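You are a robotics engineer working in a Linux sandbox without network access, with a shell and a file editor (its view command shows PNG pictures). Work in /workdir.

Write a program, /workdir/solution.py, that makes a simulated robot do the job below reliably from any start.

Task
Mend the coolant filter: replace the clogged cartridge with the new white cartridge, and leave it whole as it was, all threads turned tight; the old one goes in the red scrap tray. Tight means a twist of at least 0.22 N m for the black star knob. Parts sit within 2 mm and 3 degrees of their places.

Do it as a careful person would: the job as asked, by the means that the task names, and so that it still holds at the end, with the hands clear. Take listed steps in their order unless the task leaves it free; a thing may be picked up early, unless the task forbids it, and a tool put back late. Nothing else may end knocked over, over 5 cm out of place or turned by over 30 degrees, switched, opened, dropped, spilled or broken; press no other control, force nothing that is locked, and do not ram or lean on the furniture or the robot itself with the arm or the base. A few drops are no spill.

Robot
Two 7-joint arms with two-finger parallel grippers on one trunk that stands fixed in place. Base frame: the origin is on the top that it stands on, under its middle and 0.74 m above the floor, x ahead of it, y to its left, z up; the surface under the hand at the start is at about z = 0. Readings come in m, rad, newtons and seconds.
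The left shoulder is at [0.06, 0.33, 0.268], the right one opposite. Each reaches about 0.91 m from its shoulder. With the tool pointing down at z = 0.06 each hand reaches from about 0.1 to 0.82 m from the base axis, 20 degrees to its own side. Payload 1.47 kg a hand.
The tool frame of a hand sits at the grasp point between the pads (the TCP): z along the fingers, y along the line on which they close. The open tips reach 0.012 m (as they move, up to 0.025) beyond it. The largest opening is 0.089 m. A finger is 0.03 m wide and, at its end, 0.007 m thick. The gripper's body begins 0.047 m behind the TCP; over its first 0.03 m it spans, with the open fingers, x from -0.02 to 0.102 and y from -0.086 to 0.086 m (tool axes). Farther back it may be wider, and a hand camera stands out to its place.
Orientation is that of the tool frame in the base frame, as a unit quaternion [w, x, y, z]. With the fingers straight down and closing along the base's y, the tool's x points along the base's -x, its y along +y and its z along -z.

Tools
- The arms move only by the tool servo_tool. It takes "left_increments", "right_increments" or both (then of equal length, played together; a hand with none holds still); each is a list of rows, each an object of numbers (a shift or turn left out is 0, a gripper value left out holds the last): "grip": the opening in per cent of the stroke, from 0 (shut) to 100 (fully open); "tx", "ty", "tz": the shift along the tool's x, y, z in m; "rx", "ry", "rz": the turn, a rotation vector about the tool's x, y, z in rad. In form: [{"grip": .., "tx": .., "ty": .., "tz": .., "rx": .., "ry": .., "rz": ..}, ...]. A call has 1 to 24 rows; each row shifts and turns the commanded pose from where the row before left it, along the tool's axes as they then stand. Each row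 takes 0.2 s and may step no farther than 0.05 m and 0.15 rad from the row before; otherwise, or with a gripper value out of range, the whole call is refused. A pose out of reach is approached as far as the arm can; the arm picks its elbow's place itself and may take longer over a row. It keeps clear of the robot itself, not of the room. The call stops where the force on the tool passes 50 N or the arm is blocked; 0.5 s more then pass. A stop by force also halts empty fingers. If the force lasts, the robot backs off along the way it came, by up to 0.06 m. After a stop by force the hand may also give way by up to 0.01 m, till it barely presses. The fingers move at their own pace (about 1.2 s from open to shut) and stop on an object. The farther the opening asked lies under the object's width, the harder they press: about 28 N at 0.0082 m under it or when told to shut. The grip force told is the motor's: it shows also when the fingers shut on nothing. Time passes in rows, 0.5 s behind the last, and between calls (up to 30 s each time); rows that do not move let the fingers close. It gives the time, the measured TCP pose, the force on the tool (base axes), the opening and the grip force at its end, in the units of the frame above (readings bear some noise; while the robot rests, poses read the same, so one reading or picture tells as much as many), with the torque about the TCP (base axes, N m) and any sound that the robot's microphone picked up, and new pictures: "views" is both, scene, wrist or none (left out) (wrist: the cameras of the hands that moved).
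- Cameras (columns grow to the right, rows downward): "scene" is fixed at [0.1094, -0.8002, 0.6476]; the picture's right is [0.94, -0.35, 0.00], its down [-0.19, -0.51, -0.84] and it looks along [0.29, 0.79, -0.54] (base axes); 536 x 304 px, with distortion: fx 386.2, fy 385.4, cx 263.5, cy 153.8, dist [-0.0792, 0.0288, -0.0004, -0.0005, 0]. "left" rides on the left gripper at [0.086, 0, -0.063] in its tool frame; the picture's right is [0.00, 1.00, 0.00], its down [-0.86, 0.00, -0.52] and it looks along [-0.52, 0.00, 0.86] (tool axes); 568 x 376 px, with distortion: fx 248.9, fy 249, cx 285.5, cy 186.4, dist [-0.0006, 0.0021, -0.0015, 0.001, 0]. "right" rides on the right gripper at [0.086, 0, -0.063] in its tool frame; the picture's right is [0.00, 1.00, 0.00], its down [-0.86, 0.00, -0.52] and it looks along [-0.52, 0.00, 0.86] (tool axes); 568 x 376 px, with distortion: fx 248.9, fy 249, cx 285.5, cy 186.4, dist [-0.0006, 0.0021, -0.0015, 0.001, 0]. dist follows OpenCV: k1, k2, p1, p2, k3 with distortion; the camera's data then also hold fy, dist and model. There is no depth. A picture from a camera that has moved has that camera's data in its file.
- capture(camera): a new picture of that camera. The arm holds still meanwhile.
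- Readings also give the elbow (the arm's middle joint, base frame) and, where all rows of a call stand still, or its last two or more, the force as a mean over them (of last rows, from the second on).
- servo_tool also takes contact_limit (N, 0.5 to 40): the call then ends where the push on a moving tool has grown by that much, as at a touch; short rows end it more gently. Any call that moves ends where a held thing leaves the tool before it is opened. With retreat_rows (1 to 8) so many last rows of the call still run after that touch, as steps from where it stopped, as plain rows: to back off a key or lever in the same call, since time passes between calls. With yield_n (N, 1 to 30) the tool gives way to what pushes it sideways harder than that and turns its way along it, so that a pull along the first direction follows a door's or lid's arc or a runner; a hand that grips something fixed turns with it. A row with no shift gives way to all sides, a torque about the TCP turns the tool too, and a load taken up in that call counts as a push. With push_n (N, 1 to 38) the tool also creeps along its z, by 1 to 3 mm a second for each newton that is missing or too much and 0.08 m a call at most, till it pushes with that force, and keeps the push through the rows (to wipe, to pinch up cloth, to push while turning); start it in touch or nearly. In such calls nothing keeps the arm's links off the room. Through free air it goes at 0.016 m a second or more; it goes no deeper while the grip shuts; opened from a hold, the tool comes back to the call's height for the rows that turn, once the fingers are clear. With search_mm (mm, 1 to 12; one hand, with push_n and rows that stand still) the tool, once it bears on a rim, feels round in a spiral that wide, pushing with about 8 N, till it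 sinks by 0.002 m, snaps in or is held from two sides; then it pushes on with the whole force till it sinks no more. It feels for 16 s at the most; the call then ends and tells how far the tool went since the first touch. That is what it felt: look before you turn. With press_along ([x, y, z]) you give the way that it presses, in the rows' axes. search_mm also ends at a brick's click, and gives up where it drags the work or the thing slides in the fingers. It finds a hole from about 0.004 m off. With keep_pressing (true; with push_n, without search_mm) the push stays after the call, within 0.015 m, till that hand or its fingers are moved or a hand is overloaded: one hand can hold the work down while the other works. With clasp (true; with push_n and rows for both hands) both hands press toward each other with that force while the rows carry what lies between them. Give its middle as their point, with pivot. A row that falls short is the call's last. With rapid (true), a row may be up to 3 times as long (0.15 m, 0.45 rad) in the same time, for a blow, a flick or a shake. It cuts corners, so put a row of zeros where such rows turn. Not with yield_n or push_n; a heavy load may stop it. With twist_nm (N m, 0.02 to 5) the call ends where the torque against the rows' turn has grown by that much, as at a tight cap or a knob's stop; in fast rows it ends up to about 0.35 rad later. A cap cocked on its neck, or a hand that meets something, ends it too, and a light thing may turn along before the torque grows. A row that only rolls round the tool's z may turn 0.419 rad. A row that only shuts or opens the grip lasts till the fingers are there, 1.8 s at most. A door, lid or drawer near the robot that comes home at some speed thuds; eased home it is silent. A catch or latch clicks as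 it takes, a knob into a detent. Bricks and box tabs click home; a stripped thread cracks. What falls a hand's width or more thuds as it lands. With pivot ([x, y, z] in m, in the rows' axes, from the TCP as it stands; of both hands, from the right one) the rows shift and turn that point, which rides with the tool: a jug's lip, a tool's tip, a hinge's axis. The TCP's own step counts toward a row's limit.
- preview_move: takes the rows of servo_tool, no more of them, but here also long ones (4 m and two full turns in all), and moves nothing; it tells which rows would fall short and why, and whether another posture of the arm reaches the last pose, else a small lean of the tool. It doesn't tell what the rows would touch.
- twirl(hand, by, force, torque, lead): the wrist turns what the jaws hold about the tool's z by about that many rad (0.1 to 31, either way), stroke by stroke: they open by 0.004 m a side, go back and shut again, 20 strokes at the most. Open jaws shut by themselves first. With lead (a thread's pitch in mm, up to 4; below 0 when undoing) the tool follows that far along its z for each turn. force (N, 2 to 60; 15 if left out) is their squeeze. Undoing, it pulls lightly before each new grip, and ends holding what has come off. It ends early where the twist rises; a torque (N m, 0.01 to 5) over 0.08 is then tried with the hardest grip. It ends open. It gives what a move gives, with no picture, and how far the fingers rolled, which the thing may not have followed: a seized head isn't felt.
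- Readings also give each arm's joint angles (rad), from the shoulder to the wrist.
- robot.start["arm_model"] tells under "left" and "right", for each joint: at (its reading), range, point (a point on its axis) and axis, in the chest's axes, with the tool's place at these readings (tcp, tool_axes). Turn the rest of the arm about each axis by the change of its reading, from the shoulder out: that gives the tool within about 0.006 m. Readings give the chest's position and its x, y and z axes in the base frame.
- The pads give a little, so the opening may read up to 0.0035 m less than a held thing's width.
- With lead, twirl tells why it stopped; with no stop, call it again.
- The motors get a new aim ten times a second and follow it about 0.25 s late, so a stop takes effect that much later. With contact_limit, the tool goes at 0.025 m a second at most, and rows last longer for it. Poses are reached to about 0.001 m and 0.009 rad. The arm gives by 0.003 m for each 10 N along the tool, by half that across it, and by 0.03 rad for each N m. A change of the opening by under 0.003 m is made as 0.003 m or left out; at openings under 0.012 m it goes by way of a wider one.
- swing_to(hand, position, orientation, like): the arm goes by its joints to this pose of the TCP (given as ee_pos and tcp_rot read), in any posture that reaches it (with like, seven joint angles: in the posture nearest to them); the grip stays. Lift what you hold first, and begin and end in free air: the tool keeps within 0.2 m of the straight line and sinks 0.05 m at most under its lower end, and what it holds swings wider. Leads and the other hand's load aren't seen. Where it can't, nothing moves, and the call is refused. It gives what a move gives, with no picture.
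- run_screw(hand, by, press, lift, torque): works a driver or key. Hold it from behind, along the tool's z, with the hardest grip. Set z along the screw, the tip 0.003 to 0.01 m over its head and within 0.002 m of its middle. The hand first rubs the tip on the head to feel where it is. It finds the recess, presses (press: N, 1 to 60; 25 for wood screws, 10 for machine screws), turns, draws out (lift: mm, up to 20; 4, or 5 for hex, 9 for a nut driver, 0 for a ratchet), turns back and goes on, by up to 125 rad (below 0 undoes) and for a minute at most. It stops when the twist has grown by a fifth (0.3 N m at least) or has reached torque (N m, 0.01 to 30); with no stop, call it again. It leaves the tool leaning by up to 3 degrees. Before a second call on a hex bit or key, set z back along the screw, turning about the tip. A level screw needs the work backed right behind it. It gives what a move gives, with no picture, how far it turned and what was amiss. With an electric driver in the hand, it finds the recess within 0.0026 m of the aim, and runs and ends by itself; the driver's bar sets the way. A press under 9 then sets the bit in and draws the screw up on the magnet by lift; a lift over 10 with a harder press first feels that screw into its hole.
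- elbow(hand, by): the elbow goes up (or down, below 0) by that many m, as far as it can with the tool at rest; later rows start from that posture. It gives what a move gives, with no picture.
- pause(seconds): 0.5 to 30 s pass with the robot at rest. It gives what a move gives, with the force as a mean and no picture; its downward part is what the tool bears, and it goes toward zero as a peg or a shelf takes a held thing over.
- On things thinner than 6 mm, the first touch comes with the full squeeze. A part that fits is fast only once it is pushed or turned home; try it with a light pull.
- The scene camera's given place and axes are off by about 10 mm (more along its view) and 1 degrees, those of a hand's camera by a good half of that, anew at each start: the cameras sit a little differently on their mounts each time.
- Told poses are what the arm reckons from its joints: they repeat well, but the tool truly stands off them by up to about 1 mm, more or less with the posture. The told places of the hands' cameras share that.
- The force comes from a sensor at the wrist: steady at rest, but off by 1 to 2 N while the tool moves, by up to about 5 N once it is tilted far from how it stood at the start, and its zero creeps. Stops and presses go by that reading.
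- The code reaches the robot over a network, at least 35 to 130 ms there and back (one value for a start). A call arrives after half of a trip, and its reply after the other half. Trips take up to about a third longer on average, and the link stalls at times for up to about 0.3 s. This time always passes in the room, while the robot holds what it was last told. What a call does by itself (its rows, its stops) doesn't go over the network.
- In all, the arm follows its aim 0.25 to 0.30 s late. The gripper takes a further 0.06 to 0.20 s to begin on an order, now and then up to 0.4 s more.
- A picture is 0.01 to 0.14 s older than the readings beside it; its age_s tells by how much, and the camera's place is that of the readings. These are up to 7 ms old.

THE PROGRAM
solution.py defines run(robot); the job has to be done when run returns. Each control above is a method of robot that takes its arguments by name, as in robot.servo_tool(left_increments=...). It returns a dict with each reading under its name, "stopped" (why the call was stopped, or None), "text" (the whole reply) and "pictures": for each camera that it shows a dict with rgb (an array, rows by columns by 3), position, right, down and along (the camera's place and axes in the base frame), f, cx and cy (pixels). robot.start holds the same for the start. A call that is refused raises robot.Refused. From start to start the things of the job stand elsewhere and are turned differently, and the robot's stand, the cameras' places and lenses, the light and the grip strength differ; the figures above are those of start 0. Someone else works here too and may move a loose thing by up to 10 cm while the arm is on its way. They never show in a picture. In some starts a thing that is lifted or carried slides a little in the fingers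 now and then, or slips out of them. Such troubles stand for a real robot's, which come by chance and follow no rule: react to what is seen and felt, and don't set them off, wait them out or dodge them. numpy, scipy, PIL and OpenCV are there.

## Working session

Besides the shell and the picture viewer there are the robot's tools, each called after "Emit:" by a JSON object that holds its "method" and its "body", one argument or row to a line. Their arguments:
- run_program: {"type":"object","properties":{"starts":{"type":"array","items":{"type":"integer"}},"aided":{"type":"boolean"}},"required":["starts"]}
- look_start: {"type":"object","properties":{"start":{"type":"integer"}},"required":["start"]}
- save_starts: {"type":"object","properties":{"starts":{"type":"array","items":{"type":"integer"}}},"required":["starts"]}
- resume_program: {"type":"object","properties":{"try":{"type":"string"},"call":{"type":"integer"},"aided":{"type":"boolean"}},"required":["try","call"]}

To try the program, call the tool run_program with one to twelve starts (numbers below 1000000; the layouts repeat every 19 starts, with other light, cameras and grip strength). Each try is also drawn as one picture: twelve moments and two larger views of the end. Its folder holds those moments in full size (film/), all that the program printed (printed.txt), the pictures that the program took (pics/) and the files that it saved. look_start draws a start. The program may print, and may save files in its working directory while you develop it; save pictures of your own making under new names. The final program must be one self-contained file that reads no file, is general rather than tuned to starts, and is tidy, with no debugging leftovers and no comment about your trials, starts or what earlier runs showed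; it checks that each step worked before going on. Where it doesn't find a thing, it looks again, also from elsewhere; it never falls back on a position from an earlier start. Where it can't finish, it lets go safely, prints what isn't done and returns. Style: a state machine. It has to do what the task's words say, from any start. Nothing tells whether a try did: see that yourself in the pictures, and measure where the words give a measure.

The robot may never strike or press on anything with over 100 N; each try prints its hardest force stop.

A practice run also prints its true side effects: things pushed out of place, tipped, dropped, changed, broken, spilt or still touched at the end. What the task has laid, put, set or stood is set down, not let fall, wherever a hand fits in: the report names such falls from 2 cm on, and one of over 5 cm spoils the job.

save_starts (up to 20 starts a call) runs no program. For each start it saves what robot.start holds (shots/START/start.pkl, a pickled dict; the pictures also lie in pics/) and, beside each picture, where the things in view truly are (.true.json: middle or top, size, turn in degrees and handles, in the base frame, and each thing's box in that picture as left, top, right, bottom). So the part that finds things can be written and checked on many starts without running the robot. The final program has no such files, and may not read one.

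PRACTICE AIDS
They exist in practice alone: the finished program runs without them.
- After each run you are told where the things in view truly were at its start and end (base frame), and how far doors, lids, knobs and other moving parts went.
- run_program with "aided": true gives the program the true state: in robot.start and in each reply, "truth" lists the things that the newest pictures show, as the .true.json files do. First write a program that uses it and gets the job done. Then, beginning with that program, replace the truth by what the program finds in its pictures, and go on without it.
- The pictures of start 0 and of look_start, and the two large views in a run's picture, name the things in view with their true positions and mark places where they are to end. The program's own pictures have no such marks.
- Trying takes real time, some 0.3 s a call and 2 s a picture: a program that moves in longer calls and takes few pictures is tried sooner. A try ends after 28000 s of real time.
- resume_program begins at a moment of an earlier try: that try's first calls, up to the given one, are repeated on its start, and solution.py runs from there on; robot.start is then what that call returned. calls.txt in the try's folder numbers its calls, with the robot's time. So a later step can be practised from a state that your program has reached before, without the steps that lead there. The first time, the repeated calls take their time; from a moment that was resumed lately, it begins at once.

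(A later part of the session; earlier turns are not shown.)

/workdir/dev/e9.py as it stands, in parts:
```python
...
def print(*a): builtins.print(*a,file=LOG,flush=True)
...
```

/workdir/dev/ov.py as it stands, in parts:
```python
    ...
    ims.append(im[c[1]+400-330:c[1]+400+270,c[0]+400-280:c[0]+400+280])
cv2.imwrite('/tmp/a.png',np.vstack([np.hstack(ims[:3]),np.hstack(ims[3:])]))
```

Emit:
{"method": "run_program", "body": {
  "starts": [7,8,9,10,11,12,13,14,15,16,17,18],
  "aided": true
}}

```text
start 7: the program ran to its end; ended at 554 s after 180 calls; force stops 0; side effects: none; picture: runs/010_start7/film.png
truly, at the start (base frame, m): white cartridge middle [0.24, -0.295, 0.032], turned 111.0 degrees; blue filter housing middle [0.26, -0.15, 0.087], turned -90.0 degrees; black star knob middle [0.26, -0.15, 0.143], turned -90.0 degrees; scrap top [0.148, 0.119, 0.004], turned -96.0 degrees; leaflet middle [0.535, -0.171, 0.133], turned -110.0 degrees
truly, at the end (base frame, m): white cartridge middle [0.26, -0.15, 0.074], turned -104.0 degrees; blue filter housing middle [0.26, -0.15, 0.087], turned -88.0 degrees; black star knob middle [0.26, -0.15, 0.142], turned -111.0 degrees; clogged cartridge middle [0.147, 0.12, 0.036], turned -90.0 degrees; scrap top [0.148, 0.119, 0.004], turned -96.0 degrees; leaflet middle [0.535, -0.171, 0.133], turned -110.0 degrees; red scrap tray middle [0.148, 0.119, 0.018], turned -96.0 degrees

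start 8: the program ran to its end; ended at 306 s after 120 calls; force stops 0; side effects: none; picture: runs/010_start8/film.png
truly, at the start (base frame, m): white cartridge middle [0.2, -0.198, 0.032], turned 24.0 degrees; blue filter housing middle [0.26, -0.05, 0.087], turned -90.0 degrees; black star knob middle [0.26, -0.05, 0.143], turned -90.0 degrees; scrap top [0.204, 0.172, 0.004], turned -125.0 degrees; leaflet middle [0.53, -0.187, 0.133], turned -107.0 degrees; red scrap tray middle [0.204, 0.172, 0.018], turned -125.0 degrees
truly, at the end (base frame, m): white cartridge middle [0.144, -0.247, 0.032], turned 26.0 degrees; yellow retainer middle [0.26, -0.45, 0.011], turned -151.0 degrees; blue filter housing middle [0.33, -0.561, 0.045], turned -170.0 degrees; black star knob middle [0.389, 0.091, 0.012], turned -89.0 degrees; clogged cartridge middle [0.204, 0.172, 0.036], turned -90.0 degrees; scrap top [0.204, 0.172, 0.004], turned -125.0 degrees; leaflet middle [0.53, -0.187, 0.133], turned -107.0 degrees

start 9: the program ran to its end; ended at 545 s after 185 calls; force stops 0; side effects: none; picture: runs/010_start9/film.png
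truly, at the start (base frame, m): white cartridge middle [0.297, -0.039, 0.032], turned -101.0 degrees; blue filter housing middle [0.21, -0.1, 0.087], turned -90.0 degrees; black star knob middle [0.21, -0.1, 0.143], turned -90.0 degrees; scrap top [0.183, 0.194, 0.004], turned -80.0 degrees; leaflet middle [0.531, 0.004, 0.133], turned -74.0 degrees; ear defenders middle [0.62, -0.6, 0.041], turned -80.0 degrees; red scrap tray middle [0.183, 0.194, 0.018], turned -80.0 degrees
truly, at the end (base frame, m): white cartridge middle [0.21, -0.1, 0.074], turned -101.0 degrees; blue filter housing middle [0.21, -0.101, 0.087], turned -90.0 degrees; black star knob middle [0.21, -0.1, 0.142], turned -97.0 degrees; clogged cartridge middle [0.182, 0.193, 0.036], turned -90.0 degrees; scrap top [0.182, 0.194, 0.004], turned -80.0 degrees; leaflet middle [0.531, 0.004, 0.133], turned -74.0 degrees; red scrap tray middle [0.182, 0.194, 0.018], turned -80.0 degrees

start 10: the program ran to its end; ended at 234 s after 42 calls; force stops 0; side effects: none; picture: runs/010_start10/film.png
truly, at the start (base frame, m): white cartridge middle [0.118, -0.021, 0.032], turned 145.0 degrees; blue filter housing middle [0.16, -0.15, 0.087], turned -90.0 degrees; black star knob middle [0.16, -0.15, 0.143], turned -90.0 degrees; scrap top [0.216, 0.123, 0.004], turned -99.0 degrees; leaflet middle [0.444, -0.067, 0.133], turned -81.0 degrees; red scrap tray middle [0.216, 0.123, 0.018], turned -99.0 degrees
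truly, at the end (base frame, m): white cartridge middle [0.118, -0.021, 0.032], turned 145.0 degrees; blue filter housing middle [0.16, -0.15, 0.087], turned -90.0 degrees; black star knob middle [0.365, -0.336, 0.017], turned -68.0 degrees; scrap top [0.216, 0.123, 0.004], turned -99.0 degrees; leaflet middle [0.444, -0.067, 0.133], turned -81.0 degrees; ear defenders middle [0.57, -0.65, 0.041], turned -80.0 degrees

start 11: the program ran to its end; ended at 575 s after 186 calls; force stops 0; side effects: none; picture: runs/010_start11/film.png
truly, at the start (base frame, m): white cartridge middle [-0.002, -0.11, 0.032], turned -120.0 degrees; blue filter housing middle [0.21, -0.1, 0.087], turned -90.0 degrees; black star knob middle [0.21, -0.1, 0.143], turned -90.0 degrees; scrap top [0.19, 0.131, 0.004], turned -67.0 degrees; leaflet middle [0.467, 0.021, 0.133], turned -104.0 degrees
truly, at the end (base frame, m): blue filter housing middle [0.211, -0.1, 0.087], turned -90.0 degrees; black star knob middle [0.21, -0.1, 0.142], turned -59.0 degrees; clogged cartridge middle [0.189, 0.131, 0.036], turned -90.0 degrees; scrap top [0.19, 0.131, 0.004], turned -67.0 degrees; leaflet middle [0.467, 0.021, 0.133], turned -104.0 degrees; red scrap tray middle [0.19, 0.131, 0.018], turned -67.0 degrees

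start 12: the program ran to its end; ended at 322 s after 119 calls; force stops 0; side effects: none; picture: runs/010_start12/film.png
truly, at the start (base frame, m): white cartridge middle [0.339, -0.105, 0.032], turned -2.0 degrees; blue filter housing middle [0.26, 0.0, 0.087], turned -90.0 degrees; black star knob middle [0.26, 0.0, 0.143], turned -90.0 degrees; scrap top [0.323, 0.259, 0.004], turned -57.0 degrees; leaflet middle [0.56, -0.019, 0.133], turned -85.0 degrees; red scrap tray middle [0.323, 0.259, 0.018], turned -57.0 degrees
truly, at the end (base frame, m): white cartridge middle [0.259, -0.169, 0.032], turned -1.0 degrees; yellow retainer middle [0.38, -0.34, 0.011], turned -132.0 degrees; blue filter housing middle [0.271, -0.43, 0.045], turned -159.0 degrees; black star knob middle [0.28, -0.25, 0.012], turned -119.0 degrees; clogged cartridge middle [0.323, 0.259, 0.036], turned -84.0 degrees; scrap top [0.323, 0.259, 0.004], turned -57.0 degrees; leaflet middle [0.56, -0.019, 0.133], turned -85.0 degrees

start 13: the program ran to its end; ended at 229 s after 42 calls; force stops 0; side effects: none; picture: runs/010_start13/film.png
truly, at the start (base frame, m): white cartridge middle [0.166, -0.195, 0.032], turned 137.0 degrees; blue filter housing middle [0.26, -0.15, 0.087], turned -90.0 degrees; black star knob middle [0.26, -0.15, 0.143], turned -90.0 degrees; scrap top [0.207, 0.036, 0.004], turned -75.0 degrees; leaflet middle [0.543, -0.103, 0.133], turned -95.0 degrees; red scrap tray middle [0.207, 0.036, 0.018], turned -75.0 degrees
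truly, at the end (base frame, m): white cartridge middle [0.166, -0.195, 0.032], turned 137.0 degrees; blue filter housing middle [0.26, -0.15, 0.087], turned -90.0 degrees; black star knob middle [0.243, -0.396, 0.012], turned 127.0 degrees; scrap top [0.207, 0.036, 0.004], turned -75.0 degrees; leaflet middle [0.543, -0.103, 0.133], turned -95.0 degrees

start 14: the program ran to its end; ended at 533 s after 178 calls; force stops 0; side effects: none; picture: runs/010_start14/film.png
truly, at the start (base frame, m): white cartridge middle [0.264, -0.374, 0.032], turned -152.0 degrees; blue filter housing middle [0.26, -0.05, 0.087], turned -90.0 degrees; black star knob middle [0.26, -0.05, 0.143], turned -90.0 degrees; scrap top [0.224, 0.235, 0.004], turned -108.0 degrees; leaflet middle [0.514, 0.006, 0.133], turned -77.0 degrees
truly, at the end (base frame, m): white cartridge middle [0.26, -0.05, 0.074], turned -89.0 degrees; blue filter housing middle [0.26, -0.05, 0.087], turned -93.0 degrees; black star knob middle [0.26, -0.05, 0.142], turned -111.0 degrees; clogged cartridge middle [0.225, 0.234, 0.036], turned -91.0 degrees; scrap top [0.224, 0.236, 0.004], turned -108.0 degrees; leaflet middle [0.514, 0.006, 0.133], turned -77.0 degrees; red scrap tray middle [0.224, 0.236, 0.018], turned -108.0 degrees

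start 15: the program ran to its end; ended at 555 s after 174 calls; force stops 0; side effects: none; picture: runs/010_start15/film.png
truly, at the start (base frame, m): white cartridge middle [0.369, -0.164, 0.032], turned -96.0 degrees; blue filter housing middle [0.26, -0.1, 0.087], turned -90.0 degrees; black star knob middle [0.26, -0.1, 0.143], turned -90.0 degrees; scrap top [0.363, 0.135, 0.004], turned -98.0 degrees; red scrap tray middle [0.363, 0.135, 0.018], turned -98.0 degrees; leaflet middle [0.586, -0.195, 0.133], turned -99.0 degrees
truly, at the end (base frame, m): white cartridge middle [0.26, -0.1, 0.074], turned -84.0 degrees; blue filter housing middle [0.26, -0.1, 0.087], turned -90.0 degrees; black star knob middle [0.26, -0.1, 0.142], turned -110.0 degrees; clogged cartridge middle [0.362, 0.135, 0.036], turned -90.0 degrees; scrap top [0.363, 0.135, 0.004], turned -98.0 degrees; red scrap tray middle [0.363, 0.135, 0.018], turned -98.0 degrees; leaflet middle [0.586, -0.195, 0.133], turned -99.0 degrees

start 16: the program ran to its end; ended at 533 s after 172 calls; force stops 0; side effects: none; picture: runs/010_start16/film.png
truly, at the start (base frame, m): white cartridge middle [0.366, 0.0, 0.032], turned -83.0 degrees; blue filter housing middle [0.26, -0.05, 0.087], turned -90.0 degrees; black star knob middle [0.26, -0.05, 0.143], turned -90.0 degrees; scrap top [0.273, 0.248, 0.004], turned -52.0 degrees; leaflet middle [0.628, -0.147, 0.133], turned -109.0 degrees; red scrap tray middle [0.273, 0.248, 0.018], turned -52.0 degrees
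truly, at the end (base frame, m): white cartridge middle [0.26, -0.05, 0.074], turned -83.0 degrees; blue filter housing middle [0.261, -0.05, 0.087], turned -90.0 degrees; black star knob middle [0.26, -0.05, 0.142], turned -111.0 degrees; clogged cartridge middle [0.274, 0.248, 0.036], turned -90.0 degrees; scrap top [0.273, 0.248, 0.004], turned -52.0 degrees; red scrap tray middle [0.273, 0.248, 0.018], turned -52.0 degrees; leaflet middle [0.628, -0.147, 0.133], turned -109.0 degrees

start 17: the program ran to its end; ended at 540 s after 181 calls; force stops 0; side effects: none; picture: runs/010_start17/film.png
truly, at the start (base frame, m): white cartridge middle [0.189, -0.167, 0.032], turned 46.0 degrees; blue filter housing middle [0.26, 0.0, 0.087], turned -90.0 degrees; black star knob middle [0.26, 0.0, 0.143], turned -90.0 degrees; scrap top [0.235, 0.165, 0.004], turned -91.0 degrees; leaflet middle [0.631, 0.03, 0.133], turned -86.0 degrees; red scrap tray middle [0.235, 0.165, 0.018], turned -91.0 degrees
truly, at the end (base frame, m): blue filter housing middle [0.26, 0.001, 0.087], turned -90.0 degrees; black star knob middle [0.26, 0.0, 0.142], turned -111.0 degrees; clogged cartridge middle [0.236, 0.166, 0.036], turned -90.0 degrees; scrap top [0.235, 0.165, 0.004], turned -91.0 degrees; red scrap tray middle [0.235, 0.165, 0.018], turned -91.0 degrees; leaflet middle [0.631, 0.03, 0.133], turned -86.0 degrees

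start 18: the program ran to its end; ended at 580 s after 197 calls; force stops 0; side effects: none; picture: runs/010_start18/film.png
truly, at the start (base frame, m): white cartridge middle [0.025, -0.19, 0.032], turned -69.0 degrees; blue filter housing middle [0.21, 0.0, 0.087], turned -90.0 degrees; black star knob middle [0.21, 0.0, 0.143], turned -90.0 degrees; scrap top [0.285, 0.251, 0.004], turned -115.0 degrees; leaflet middle [0.507, -0.139, 0.133], turned -91.0 degrees; red scrap tray middle [0.285, 0.251, 0.018], turned -115.0 degrees
truly, at the end (base frame, m): blue filter housing middle [0.21, 0.0, 0.087], turned -88.0 degrees; black star knob middle [0.21, 0.0, 0.142], turned -108.0 degrees; clogged cartridge middle [0.284, 0.252, 0.036], turned -90.0 degrees; scrap top [0.285, 0.251, 0.004], turned -115.0 degrees; leaflet middle [0.511, -0.14, 0.133], turned -92.0 degrees; red scrap tray middle [0.285, 0.251, 0.018], turned -115.0 degrees
```

```bash
cd /workdir/runs; for s in 8 12; do echo == $s; tail -8 010_start$s/full.txt | cut -c1-170; done;  for s in 10 13; do echo == $s; tail -9 010_start$s/full.txt | cut -c1-170; done; grep -E "MOVED" 010_start*/full.txt | cut -c1-120; grep -h elbow 010_start1[01]/full.txt | head -4; grep spots 010_start18/full.txt; python3 - <<'EOF'
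import pickle,numpy as np,glob
from scipy.spatial.transform import Rotation as Rot
np.set_printoptions(precision=1,suppress=True,linewidth=200)
for f in sorted(glob.glob('/workdir/runs/0[01][09]_start*/log.pkl')):
    L=pickle.load(open(f,'rb')); prev=None
    for r in L:
        k,_,n=r['tag'].partition(' ')
        if k not in('gripped','off','lifted','low','above','tray'): prev=None; continue
        t=[t for t in r['truth'] if t['name']==n]
        if not t: prev=None; continue
        t=t[0]; s=r['state']; q=s['right_tcp_rot']; R=Rot.from_quat(q[1:]+q[:1]).as_matrix()
        v=R.T@(np.array(t['centre'])-s['right_ee_pos'])*1000
        yaw=t['yaw']-np.degrees(np.arctan2(-R[0,1],R[1,1]))
        if prev is not None and k not in('off','gripped') and (np.abs(v-prev[0]).max()>1.8 or t['tilt']>1 or abs((yaw-prev[1]+180)%360-180)>3): print(f[14:26],r['tag'],v-prev[0],'dyaw %.0f'%((yaw-prev[1]+180)%360-180),'tilt',t['tilt'],s['right_width'])
        prev=(v,yaw)
EOF
```

```text
== 8
hover white cartridge  t 302 [0.144, -0.247, 0.032] yaw 26.0 tilt 0 in tool [3.000e-01 1.000e-01 1.874e+02] w 0.0672 
   move [ 0.144 -0.247  0.066] at [ 0.1438 -0.2464  0.2196] F [-0.1, -0.3, -0.6] w 0.0672 0, 0.0, 1.0]]
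around white cartridge t 303 [0.144, -0.247, 0.032] yaw 26.0 tilt 0 in tool [  0.2  -0.5 187.6] w 0.0672 
gripped white cartridge t 305 [0.144, -0.247, 0.032] yaw 26.0 tilt 0 in tool [  0.2  -0.5 187.6] w 0.0 
lost                   t 305 [0.144, -0.247, 0.032] yaw 26.0 tilt 0 in tool [  0.2  -0.5 187.6] w 0.0 
lost2                  t 306 [0.144, -0.247, 0.032] yaw 26.0 tilt 0 in tool [-7.000e-01 -1.000e-01  2.687e+02] w 0.0628 
LOST white cartridge
done
== 12
hover white cartridge  t 316 [0.258, -0.16, 0.032] yaw -4.0 tilt 0 in tool [ 0.2  0.8 84.4] w 0.0668 
around white cartridge t 317 [0.258, -0.16, 0.032] yaw -4.0 tilt 0 in tool [ 0.1  0.3 34.1] w 0.0668 
gripped white cartridge t 319 [0.259, -0.16, 0.032] yaw -4.0 tilt 0 in tool [-0.7  0.3 34.4] w 0.0413 
   move [ 0.2581 -0.1601  0.233 ] at [ 0.2576 -0.1608  0.1909] F [0.1, -0.3, -0.5] w 0.0 stopped in row 5 (right hand): the held thing left the tool; the commanded pose i
lost                   t 320 [0.259, -0.169, 0.032] yaw -1.0 tilt 0 in tool [ -1.4  -8.8 158.9] w 0.0 
lost2                  t 322 [0.259, -0.169, 0.032] yaw -1.0 tilt 0 in tool [ -1.6  -8.4 268.1] w 0.0772 
LOST white cartridge
done
== 10
off black star knob    t 222 [0.16, -0.15, 0.155] yaw 10.0 tilt 1 in tool [-0.7  0.1 20.9] w 0.0347 
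lifted black star knob t 223 [0.16, -0.15, 0.19] yaw 10.0 tilt 1 in tool [-0.8  0.4 19.9] w 0.0347 
   move [ 0.29 -0.39  0.24] at [ 0.2815 -0.3747  0.2389] F [0.2, 0.3, 0.0] w 0.0 stopped in row 20 (right hand): the held thing left the tool; the commanded pose is now t
   elbow 1.3 [1.196, -1.548, -0.735, 2.613, -0.794, 1.934, -1.541] [0.74, -1.196, -0.627, 2.667, -0.574, 1.592, -1.897] [-0. -0.  0.] None
low black star knob    t 231 [0.365, -0.336, 0.017] yaw -68.0 tilt 90 in tool [ 0.7 92.8 29. ] w 0.0 
lost                   t 231 [0.365, -0.336, 0.017] yaw -68.0 tilt 90 in tool [ 0.7 92.8 29. ] w 0.0 
lost2                  t 233 [0.365, -0.336, 0.017] yaw -68.0 tilt 90 in tool [ -0.   92.5 282.8] w 0.0885 
LOST black star knob
done
== 13
off black star knob    t 220 [0.26, -0.15, 0.155] yaw -9.0 tilt 0 in tool [ 0.3  0.  18.6] w 0.0347 
lifted black star knob t 221 [0.259, -0.15, 0.192] yaw -9.0 tilt 1 in tool [ 0.6  0.6 18.5] w 0.0347 
   elbow 1.4 [1.089, -1.344, -0.717, 2.63, -0.707, 1.735, -1.602] [0.506, -0.998, -0.435, 2.686, -0.367, 1.421, -2.04] [ 0.0002  0.0001 -0.    ] None
   move [ 0.29  -0.35   0.046] at [ 0.291  -0.3499  0.2309] F [0.4, -0.1, 0.3] w 0.0 stopped in row 1 (right hand): the held thing left the tool; the commanded pose is no
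low black star knob    t 228 [0.243, -0.396, 0.012] yaw 127.0 tilt 0 in tool [  1.4 -66.5 218.9] w 0.0 
lost                   t 228 [0.243, -0.396, 0.012] yaw 127.0 tilt 0 in tool [  1.4 -66.5 218.9] w 0.0 
lost2                  t 229 [0.243, -0.396, 0.012] yaw 127.0 tilt 0 in tool [  1.3 -66.3 288.1] w 0.0459 
LOST black star knob
done
010_start12/full.txt:MOVED [ 0.339 -0.105  0.032] [ 0.288 -0.14   0.032]
010_start12/full.txt:MOVED [ 0.288 -0.14   0.032] [ 0.258 -0.16   0.032]
010_start14/full.txt:MOVED [ 0.264 -0.374  0.032] [ 0.291 -0.428  0.032]
010_start17/full.txt:MOVED [ 0.189 -0.167  0.032] [ 0.208 -0.202  0.032]
010_start17/full.txt:MOVED [ 0.208 -0.202  0.032] [ 0.217 -0.216  0.032]
010_start8/full.txt:MOVED [ 0.2   -0.198  0.032] [ 0.154 -0.239  0.032]
010_start8/full.txt:MOVED [ 0.154 -0.239  0.032] [ 0.144 -0.247  0.032]
010_start9/full.txt:MOVED [ 0.29  -0.28   0.012] [ 0.295 -0.332  0.012]
010_start9/full.txt:MOVED [ 0.295 -0.332  0.012] [ 0.296 -0.339  0.012]
   elbow 1.3 [1.196, -1.548, -0.735, 2.613, -0.794, 1.934, -1.541] [0.74, -1.196, -0.627, 2.667, -0.574, 1.592, -1.897] [-0. -0.  0.] None
   elbow 1.3 [1.082, -1.374, -0.724, 2.625, -0.724, 1.766, -1.569] [0.506, -1.016, -0.463, 2.683, -0.391, 1.435, -2.005] [-0.0002  0.0004  0.0001] None
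   elbow 1.4 [0.237, -1.157, -0.635, 2.653, -0.576, 1.562, -1.794] [-0.415, -0.906, -0.216, 2.695, -0.173, 1.344, -2.258] [-0.0002  0.     -0.0002] None
   elbow 1.1 [0.379, -0.803, 0.487, 2.59, 0.356, 1.314, -2.505] [0.668, -0.728, 0.26, 2.602, 0.183, 1.26, -2.33] [ 0.0003 -0.     -0.0002] None
spots [[0.26, -0.19], [0.28, -0.4], [0.35, -0.51]]
009_start3/l low black star knob [-1.1  0.9 -0.9] dyaw 6 tilt 1 0.0348
009_start3/l lifted yellow retainer [ 0.   0.2 -0. ] dyaw 12 tilt 0 0.0217
009_start3/l lifted clogged cartridge [ 0.3 -0.6  1.4] dyaw -5 tilt 0 0.0416
009_start3/l low white cartridge [-1.9  0.3  0.1] dyaw -0 tilt 0 0.0412
009_start6/l low black star knob [-0.1 -0.1  0. ] dyaw 0 tilt 2 0.0348
010_start10/ low black star knob [ 1.3 92.4  9.3] dyaw 77 tilt 90 0.0
010_start11/ above yellow retainer [-0.5 -2.4  1.1] dyaw -0 tilt 1 0.0218
010_start12/ low black star knob [ 0.8 -0.6 -0.3] dyaw -9 tilt 0 0.0343
010_start12/ low blue filter housing [-0.4  0.3  1.8] dyaw -3 tilt 0 0.0559
010_start12/ tray clogged cartridge [ 0.9 -0.1  1.3] dyaw 6 tilt 0 0.0415
010_start13/ low black star knob [  0.8 -67.1 200.4] dyaw -98 tilt 0 0.0
010_start14/ low blue filter housing [0.3 0.4 5.5] dyaw -2 tilt 0 0.056
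010_start14/ low yellow retainer [ 0.2 -0.4 -0.8] dyaw -13 tilt 0 0.0212
010_start7/l low blue filter housing [ 0.8 -0.4  2.2] dyaw 2 tilt 0 0.056
010_start7/l low yellow retainer [ 0.3 -0.3 -0.3] dyaw 14 tilt 0 0.0212
010_start8/l low yellow retainer [-0.   0.  -0.4] dyaw 10 tilt 0 0.0216
```

```bash
cd /workdir/dev; cat > data.py <<'EOF'
import pickle, glob, cv2, numpy as np
def load(f):
    L=pickle.load(open(f,'rb'))
    for r in L:
        if r['pic']['rgb'].ndim<3: r['pic']['rgb']=cv2.imdecode(r['pic']['rgb'],1)
    return L
def run(s): return load(glob.glob(f'/workdir/runs/009_start{s}/log.pkl' if s in (0,1,3,4,5,6) else f'/workdir/runs/010_start{s}/log.pkl')[0])
STARTS=[0,1]+list(range(3,19))
def sheet(ims,cols,out='/tmp/a.png',labels=None):
    ims=[np.ascontiguousarray(i[:,:,::-1]) if i.ndim==3 else cv2.cvtColor(i,cv2.COLOR_GRAY2BGR) for i in ims]
    for i,l in zip(ims,labels or []): cv2.putText(i,str(l),(3,14),0,0.45,(0,255,0),1)
    H=max(i.shape[0] for i in ims); W=max(i.shape[1] for i in ims)
    ims=[np.pad(i,((0,H-i.shape[0]),(0,W-i.shape[1]),(0,0))) for i in ims]
    while len(ims)%cols: ims.append(np.zeros_like(ims[0]))
    cv2.imwrite(out,np.vstack([np.hstack(ims[i:i+cols]) for i in range(0,len(ims),cols)]))
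EOF
python3 -c "
from data import *
ims=[r['pic']['rgb'] for r in run(1)[:4]]+[run(11)[2]['pic']['rgb']]+[run(s)[-1]['pic']['rgb'] for s in (10,13,12,8)]
sheet(ims,3)"
```

```text
(no output)
```

View /tmp/a.png

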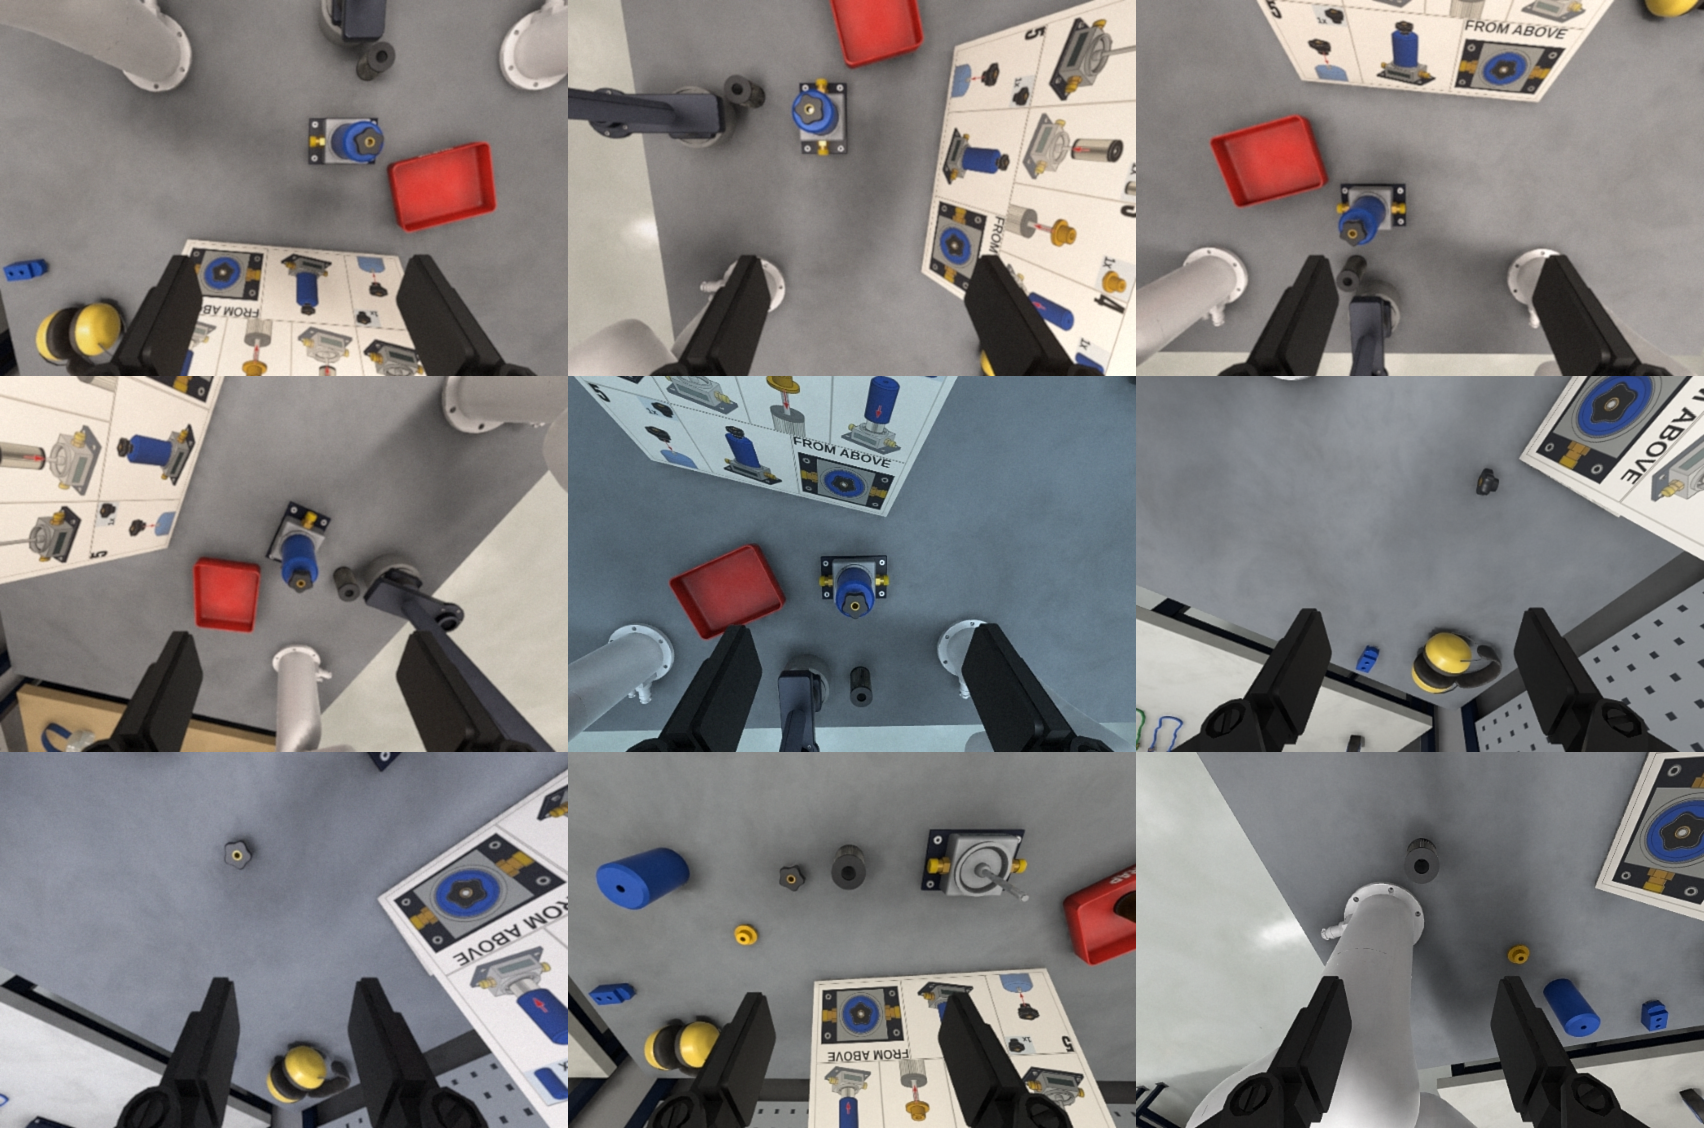

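```bash
cd /workdir; ls; ls dev runs; cat dev/e9.py; cat dev/data.py; nproc; free -g
```

```text
dev
pics
runs
shots
solution.py
start0
dev:
data.py
e1.py
e2.py
e3.py
e4.py
e5.py
e6.py
e7.py
e8.py
e9.py
lib0.py
mont.py
ov.py

runs:
002_start2
003_start2
004_start2
005_start2
006_start2
007_start11
008_start4
009_start0
009_start1
009_start3
009_start4
009_start5
009_start6
010_start10
010_start11
010_start12
010_start13
010_start14
010_start15
010_start16
010_start17
010_start18
010_start7
010_start8
010_start9
import math, pickle, builtins
LOG=open('full.txt','w')
def print(*a): builtins.print(*a,file=LOG,flush=True)
import numpy as np, cv2
from scipy.spatial.transform import Rotation
SH=np.array([0.06,-0.33])
def attitude(yaw,pitch=0.0):
    return Rotation.from_euler('z',yaw).as_matrix()@np.diag([-1.,1,-1])@Rotation.from_euler('y',pitch).as_matrix()
def q2R(q): return Rotation.from_quat([q[1],q[2],q[3],q[0]]).as_matrix()
def R2q(R):
    x,y,z,w=Rotation.from_matrix(R).as_quat(); return [float(w),float(x),float(y),float(z)]
def wrap(a): return (a+math.pi)%(2*math.pi)-math.pi
def az(p): return math.atan2(p[1]-SH[1],p[0]-SH[0])
class Arm:
    def __init__(s,robot,side):
        s.robot,s.side=robot,side; s.note(robot.start,1.0); s.n=0
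    def note(s,o,gain):
        s.o=o; p=np.array(o[s.side+'_ee_pos']); R=q2R(o[s.side+'_tcp_rot'])
        if gain>=1: s.p,s.R=p,R
        else:
            s.p=s.p+gain*(p-s.p); s.R=s.R@Rotation.from_rotvec(gain*Rotation.from_matrix(s.R.T@R).as_rotvec()).as_matrix()
        s.at=p; s.w=o[s.side+'_width']; s.q=o[s.side+'_joint angles']
        return o
    def angles(s):
        y=s.R[:,1]; yaw=math.atan2(-y[0],y[1])
        guess=az(s.p)-math.pi-s.q[6]
        yaw=guess+wrap(yaw-guess)
        z=attitude(yaw).T@s.R[:,2]
        return yaw,math.atan2(z[0],z[2])
    def path(s,p,yaw,pitch,step):
        y0,p0=s.angles(); d=np.asarray(p,float)-s.p
        n=max(1,math.ceil(np.linalg.norm(d)/step),math.ceil(math.hypot(yaw-y0,pitch-p0)/0.13))
        rows=[];R=s.R;poses=[]
        for i in range(1,n+1):
            Rn=attitude(y0+(yaw-y0)*i/n,p0+(pitch-p0)*i/n)
            rows.append(dict(zip(('tx','ty','tz','rx','ry','rz'),map(float,np.r_[R.T@d/n,Rotation.from_matrix(R.T@Rn).as_rotvec()]))))
            R=Rn; poses.append((s.p+d*i/n,Rn))
        return rows,poses
    def move(s,p,yaw=None,pitch=0.0,step=0.04,grip=None,**k):
        if yaw is None: yaw=s.angles()[0]
        rows,poses=s.path(p,yaw,pitch,step)
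        if grip is not None: rows[0]['grip']=grip
        for i in range(0,len(rows),24):
            o=s.robot.servo_tool(**{s.side+'_increments':rows[i:i+24]},**k)
            s.p,s.R=poses[min(i+24,len(rows))-1]
            miss=np.linalg.norm(np.array(o[s.side+'_ee_pos'])-s.p)
            s.note(o,1.0 if o['stopped'] or miss>0.003 else 0.25)
            if o['stopped'] or miss>0.003:
                print('   move',np.round(p,4),'at',s.at,'F',o[s.side+'_force'],'w',s.w,(o['stopped'] or o['text'].split('chest axes')[1][40:])[:150].replace('\n',' ') if 'changed by as much' not in str(o['stopped']) else 'touch')
                return False
        return True
    def grip(s,g):
        s.note(s.robot.servo_tool(**{s.side+'_increments':[dict(grip=g)]}),0.1)
def run(robot):
    L=Arm(robot,'left'); A=Arm(robot,'right'); T={}; log=[]
    def upd(o):
        for t in o['truth']:
            n=t['name']; c=np.array(t.get('centre',t.get('top')))
            T[n]=dict(t,c=c)
    upd(robot.start)
    def snap(tag,part=None):
        o=robot.capture(camera='right'); upd(o)
        pic=o['pictures']['right']; pic=dict(pic); pic['rgb']=cv2.imencode('.png',pic['rgb'])[1]
        log.append(dict(tag=tag,pic=pic,truth=o['truth'],state={k:v for k,v in A.o.items() if k not in('pictures','text','truth')}))
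        if part:
            t=T[part]; print('%-22s t %.0f'%(tag,A.o['t']),t['centre'],'yaw',t['yaw'],'tilt',t['tilt'],'in tool',(A.R.T@(t['c']-A.at)*1000).round(1),'w',A.w,'' if part in [x['name'] for x in o['truth']] else 'UNSEEN')
    K,H,Y,O,N='black star knob','blue filter housing','yellow retainer','clogged cartridge','white cartridge'
    HT={K:.023,H:.089,Y:.021,O:.064,N:.064}; GZ={K:.031,H:.078,Y:.0365,O:.066,N:.066}; OP={K:62,H:95,Y:50,O:75,N:75}; W={K:.035,H:.056,Y:.022,O:.042,N:.041}
    SEAT={K:.131,H:.042,Y:.101,O:.042,N:.042}
    class Lost(Exception): pass
    def held(n):
        if A.w<W[n]-0.006:
            snap('lost',n); A.move([A.p[0],A.p[1],0.3],grip=100); snap('lost2',n); robot.capture(camera='scene'); raise Lost(n)
    def tidy():
        if abs(A.q[2])>0.45:
            q=A.q; t=A.o['t']; o=robot.elbow(hand='right',by=0.1); A.note(o,0.5); print('   elbow',round(o['t']-t,1),q,A.q,(A.at-A.p).round(4),o['stopped'])
    def nat(p): return min(0.0,az(p)-0.7)
    def over(p,z,yaw,grip=None,pitch=0.0):
        if A.p[2]<0.235: A.move([A.p[0],A.p[1],0.24],pitch=A.angles()[1])
        A.move([p[0],p[1],max(0.24,z)],yaw,pitch,grip=grip)
        tidy()
        if z<0.24: A.move([p[0],p[1],z],yaw,pitch)
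    def pick(n,yaw=None,pitch=0.0):
        for i in range(4):
            c=T[n]['c'].copy(); foot=c[2]-HT[n]/2; y=nat(c) if yaw is None else yaw
            over(c,foot+GZ[n]+0.05,y,OP[n],pitch); snap('hover '+n,n)
            if np.linalg.norm(T[n]['c']-c)>0.002: print('MOVED',c,T[n]['c']); continue
            A.move([c[0],c[1],foot+GZ[n]],y,pitch,step=0.015); snap('around '+n,n)
            if np.linalg.norm(T[n]['c']-c)>0.002: print('MOVED LATE',c,T[n]['c']); continue
            A.grip(0); snap('gripped '+n,n); held(n); return
    def lift(n,z,pitch=0.0):
        A.move([A.p[0],A.p[1],z],step=0.02,pitch=pitch); snap('lifted '+n,n); held(n)
    def park(n,p,z0=0.0,pitch=0.0):
        over(p,z0+GZ[n]+0.015,nat(p),pitch=pitch); snap('low '+n,n); held(n)
        A.move([p[0],p[1],z0+GZ[n]-0.01],step=0.003,contact_limit=3,pitch=pitch); A.grip(OP[n])
        A.move([p[0],p[1],z0+GZ[n]+0.06],pitch=pitch); snap('parked '+n,n)
    def fit(n):
        z=0.147+GZ[n]
        A.move([A.p[0],A.p[1],max(z+0.02,0.21)],step=0.03); held(n)
        A.move([rod[0],rod[1],max(z+0.02,0.21)],0.0); tidy(); A.move([rod[0],rod[1],z+0.005],step=0.02); snap('above '+n,n); held(n)
        off=T[n]['c']-A.at; off[2]=0
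        if np.linalg.norm(off)<0.0012: off*=0
        A.move(np.array([rod[0],rod[1],SEAT[n]+GZ[n]-0.01])-off*1,step=0.004,contact_limit=4) if not off.any() else (A.move(A.p-off),A.move([A.p[0],A.p[1],SEAT[n]+GZ[n]-0.01],step=0.004,contact_limit=4))
        snap('down '+n,n)
        if n!=K:
            A.grip(OP[n]); A.move([rod[0],rod[1],0.19]); snap('fitted '+n,n)
    def twirl(**k):
        o=robot.twirl(hand='right',**k); A.note(o,1.0); print('   twirl',o['t'],A.at,o['fingers rolled'],o['strokes'],o['stopped'],A.q); return o
    try:
        L.move([0.3,0.55,0.40],L.angles()[0]+wrap(1.3-L.angles()[0]))
        o=robot.swing_to(hand='right',position=[0.27,-0.1,0.38],orientation=R2q(attitude(0)),like=[0.85,-0.5,0,2.0,0,1.5,-2.3]); A.note(o,1.0)
        for yaw in (0,-1.57,-3.14):
            A.move([0.27,-0.1,0.38],yaw,0.35); snap('survey')
        A.move([0.27,-0.1,0.38],-4.3,0.0); snap('survey')
        rod=T[K]['c'][:2].copy()
        for yaw,z in ((-3.14,0.27),(-3.14,0.19),(-1.57,0.19),(0,0.19),(0,0.27)):
            A.move([rod[0],rod[1],z],yaw); snap('calib')
        lf=T['leaflet']; a=math.radians(lf['yaw']); u=np.array([math.cos(a),math.sin(a)])
        obs=[(rod,0.085),(T[N]['c'][:2],0.04),(T['scrap']['c'][:2],0.1)]+[(lf['c'][:2]+u*t,0.11) for t in np.linspace(-.2,.2,9)]
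        spots=[]
        for i in range(3):
            best=max(((x,y) for x in np.arange(0.24,0.5,0.01) for y in np.arange(-0.56,0.1,0.01)),key=lambda p:min(0.11,min(np.linalg.norm(p-c)-r for c,r in obs))-0.05*np.linalg.norm(p-rod)-(1 if np.linalg.norm(p-SH)<0.23 else 0))
            spots.append(np.array(best)); obs.append((spots[-1],0.02))
        print('spots',np.round(spots,2).tolist())
        pick(K,0.0)
        for i in range(6):
            if twirl(by=-31,lead=-1.25)['stopped']: break
        snap('off '+K,K); lift(K,0.21); park(K,spots[0])
        pick(H,0.0); lift(H,0.245); park(H,spots[2])
        pick(Y,0.0); lift(Y,0.21); park(Y,spots[1])
        pick(O,0.0); lift(O,0.235)
        tr=T['scrap']['c'].copy(); over(tr,0.2,0.0); snap('tray '+O,O); held(O)
        if np.linalg.norm(tr-T['scrap']['c'])>0.002: print('TRAY MOVED',tr,T['scrap']['c'])
        tr=T['scrap']['c'].copy(); park(O,tr,0.004)
        c=T[N]['c']; r=np.linalg.norm(c[:2]-SH)
        if r<0.158:
            pick(N,az(c)-math.pi,-0.26); lift(N,0.24,-0.26); park(N,np.array([0.33,-0.3]) if min(np.linalg.norm(q-[0.33,-0.3]) for q in spots)>0.15 else rod+[0.19,0.0],pitch=-0.26); pick(N)
        elif np.hypot(*c[:2])<0.17:
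            yaw=math.atan2(c[1],c[0])-math.pi
            if yaw<-4: yaw+=2*math.pi
            pick(N,yaw); d=c/np.hypot(*c[:2]); A.move(A.p+[0,0,0.005]); A.move(A.p+[0.02*d[0],0.02*d[1],0],step=0.01); lift(N,0.24); A.move([rod[0],rod[1],0.24])
        elif r<0.2: pick(N,az(c)-2.6)
        else: pick(N)
        fit(N); pick(Y); fit(Y); pick(H); fit(H); pick(K); fit(K)
        for i in range(6):
            if twirl(by=31,lead=1.25,torque=0.3)['stopped']: break
        A.move([rod[0],rod[1],0.2]); A.move([rod[0],rod[1],0.2],0.0); snap('end',K); A.move([rod[0],rod[1],0.3])
    except Lost as e: print('LOST',e)
    finally: pickle.dump(log,open('log.pkl','wb'))
    print('done')
import pickle, glob, cv2, numpy as np
def load(f):
    L=pickle.load(open(f,'rb'))
    for r in L:
        if r['pic']['rgb'].ndim<3: r['pic']['rgb']=cv2.imdecode(r['pic']['rgb'],1)
    return L
def run(s): return load(glob.glob(f'/workdir/runs/009_start{s}/log.pkl' if s in (0,1,3,4,5,6) else f'/workdir/runs/010_start{s}/log.pkl')[0])
STARTS=[0,1]+list(range(3,19))
def sheet(ims,cols,out='/tmp/a.png',labels=None):
    ims=[np.ascontiguousarray(i[:,:,::-1]) if i.ndim==3 else cv2.cvtColor(i,cv2.COLOR_GRAY2BGR) for i in ims]
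    for i,l in zip(ims,labels or []): cv2.putText(i,str(l),(3,14),0,0.45,(0,255,0),1)
    H=max(i.shape[0] for i in ims); W=max(i.shape[1] for i in ims)
    ims=[np.pad(i,((0,H-i.shape[0]),(0,W-i.shape[1]),(0,0))) for i in ims]
    while len(ims)%cols: ims.append(np.zeros_like(ims[0]))
    cv2.imwrite(out,np.vstack([np.hstack(ims[i:i+cols]) for i in range(0,len(ims),cols)]))
2
               total        used        free      shared  buff/cache   available
Mem:               3           0           3           0           0           3
Swap:              0           0           0
```

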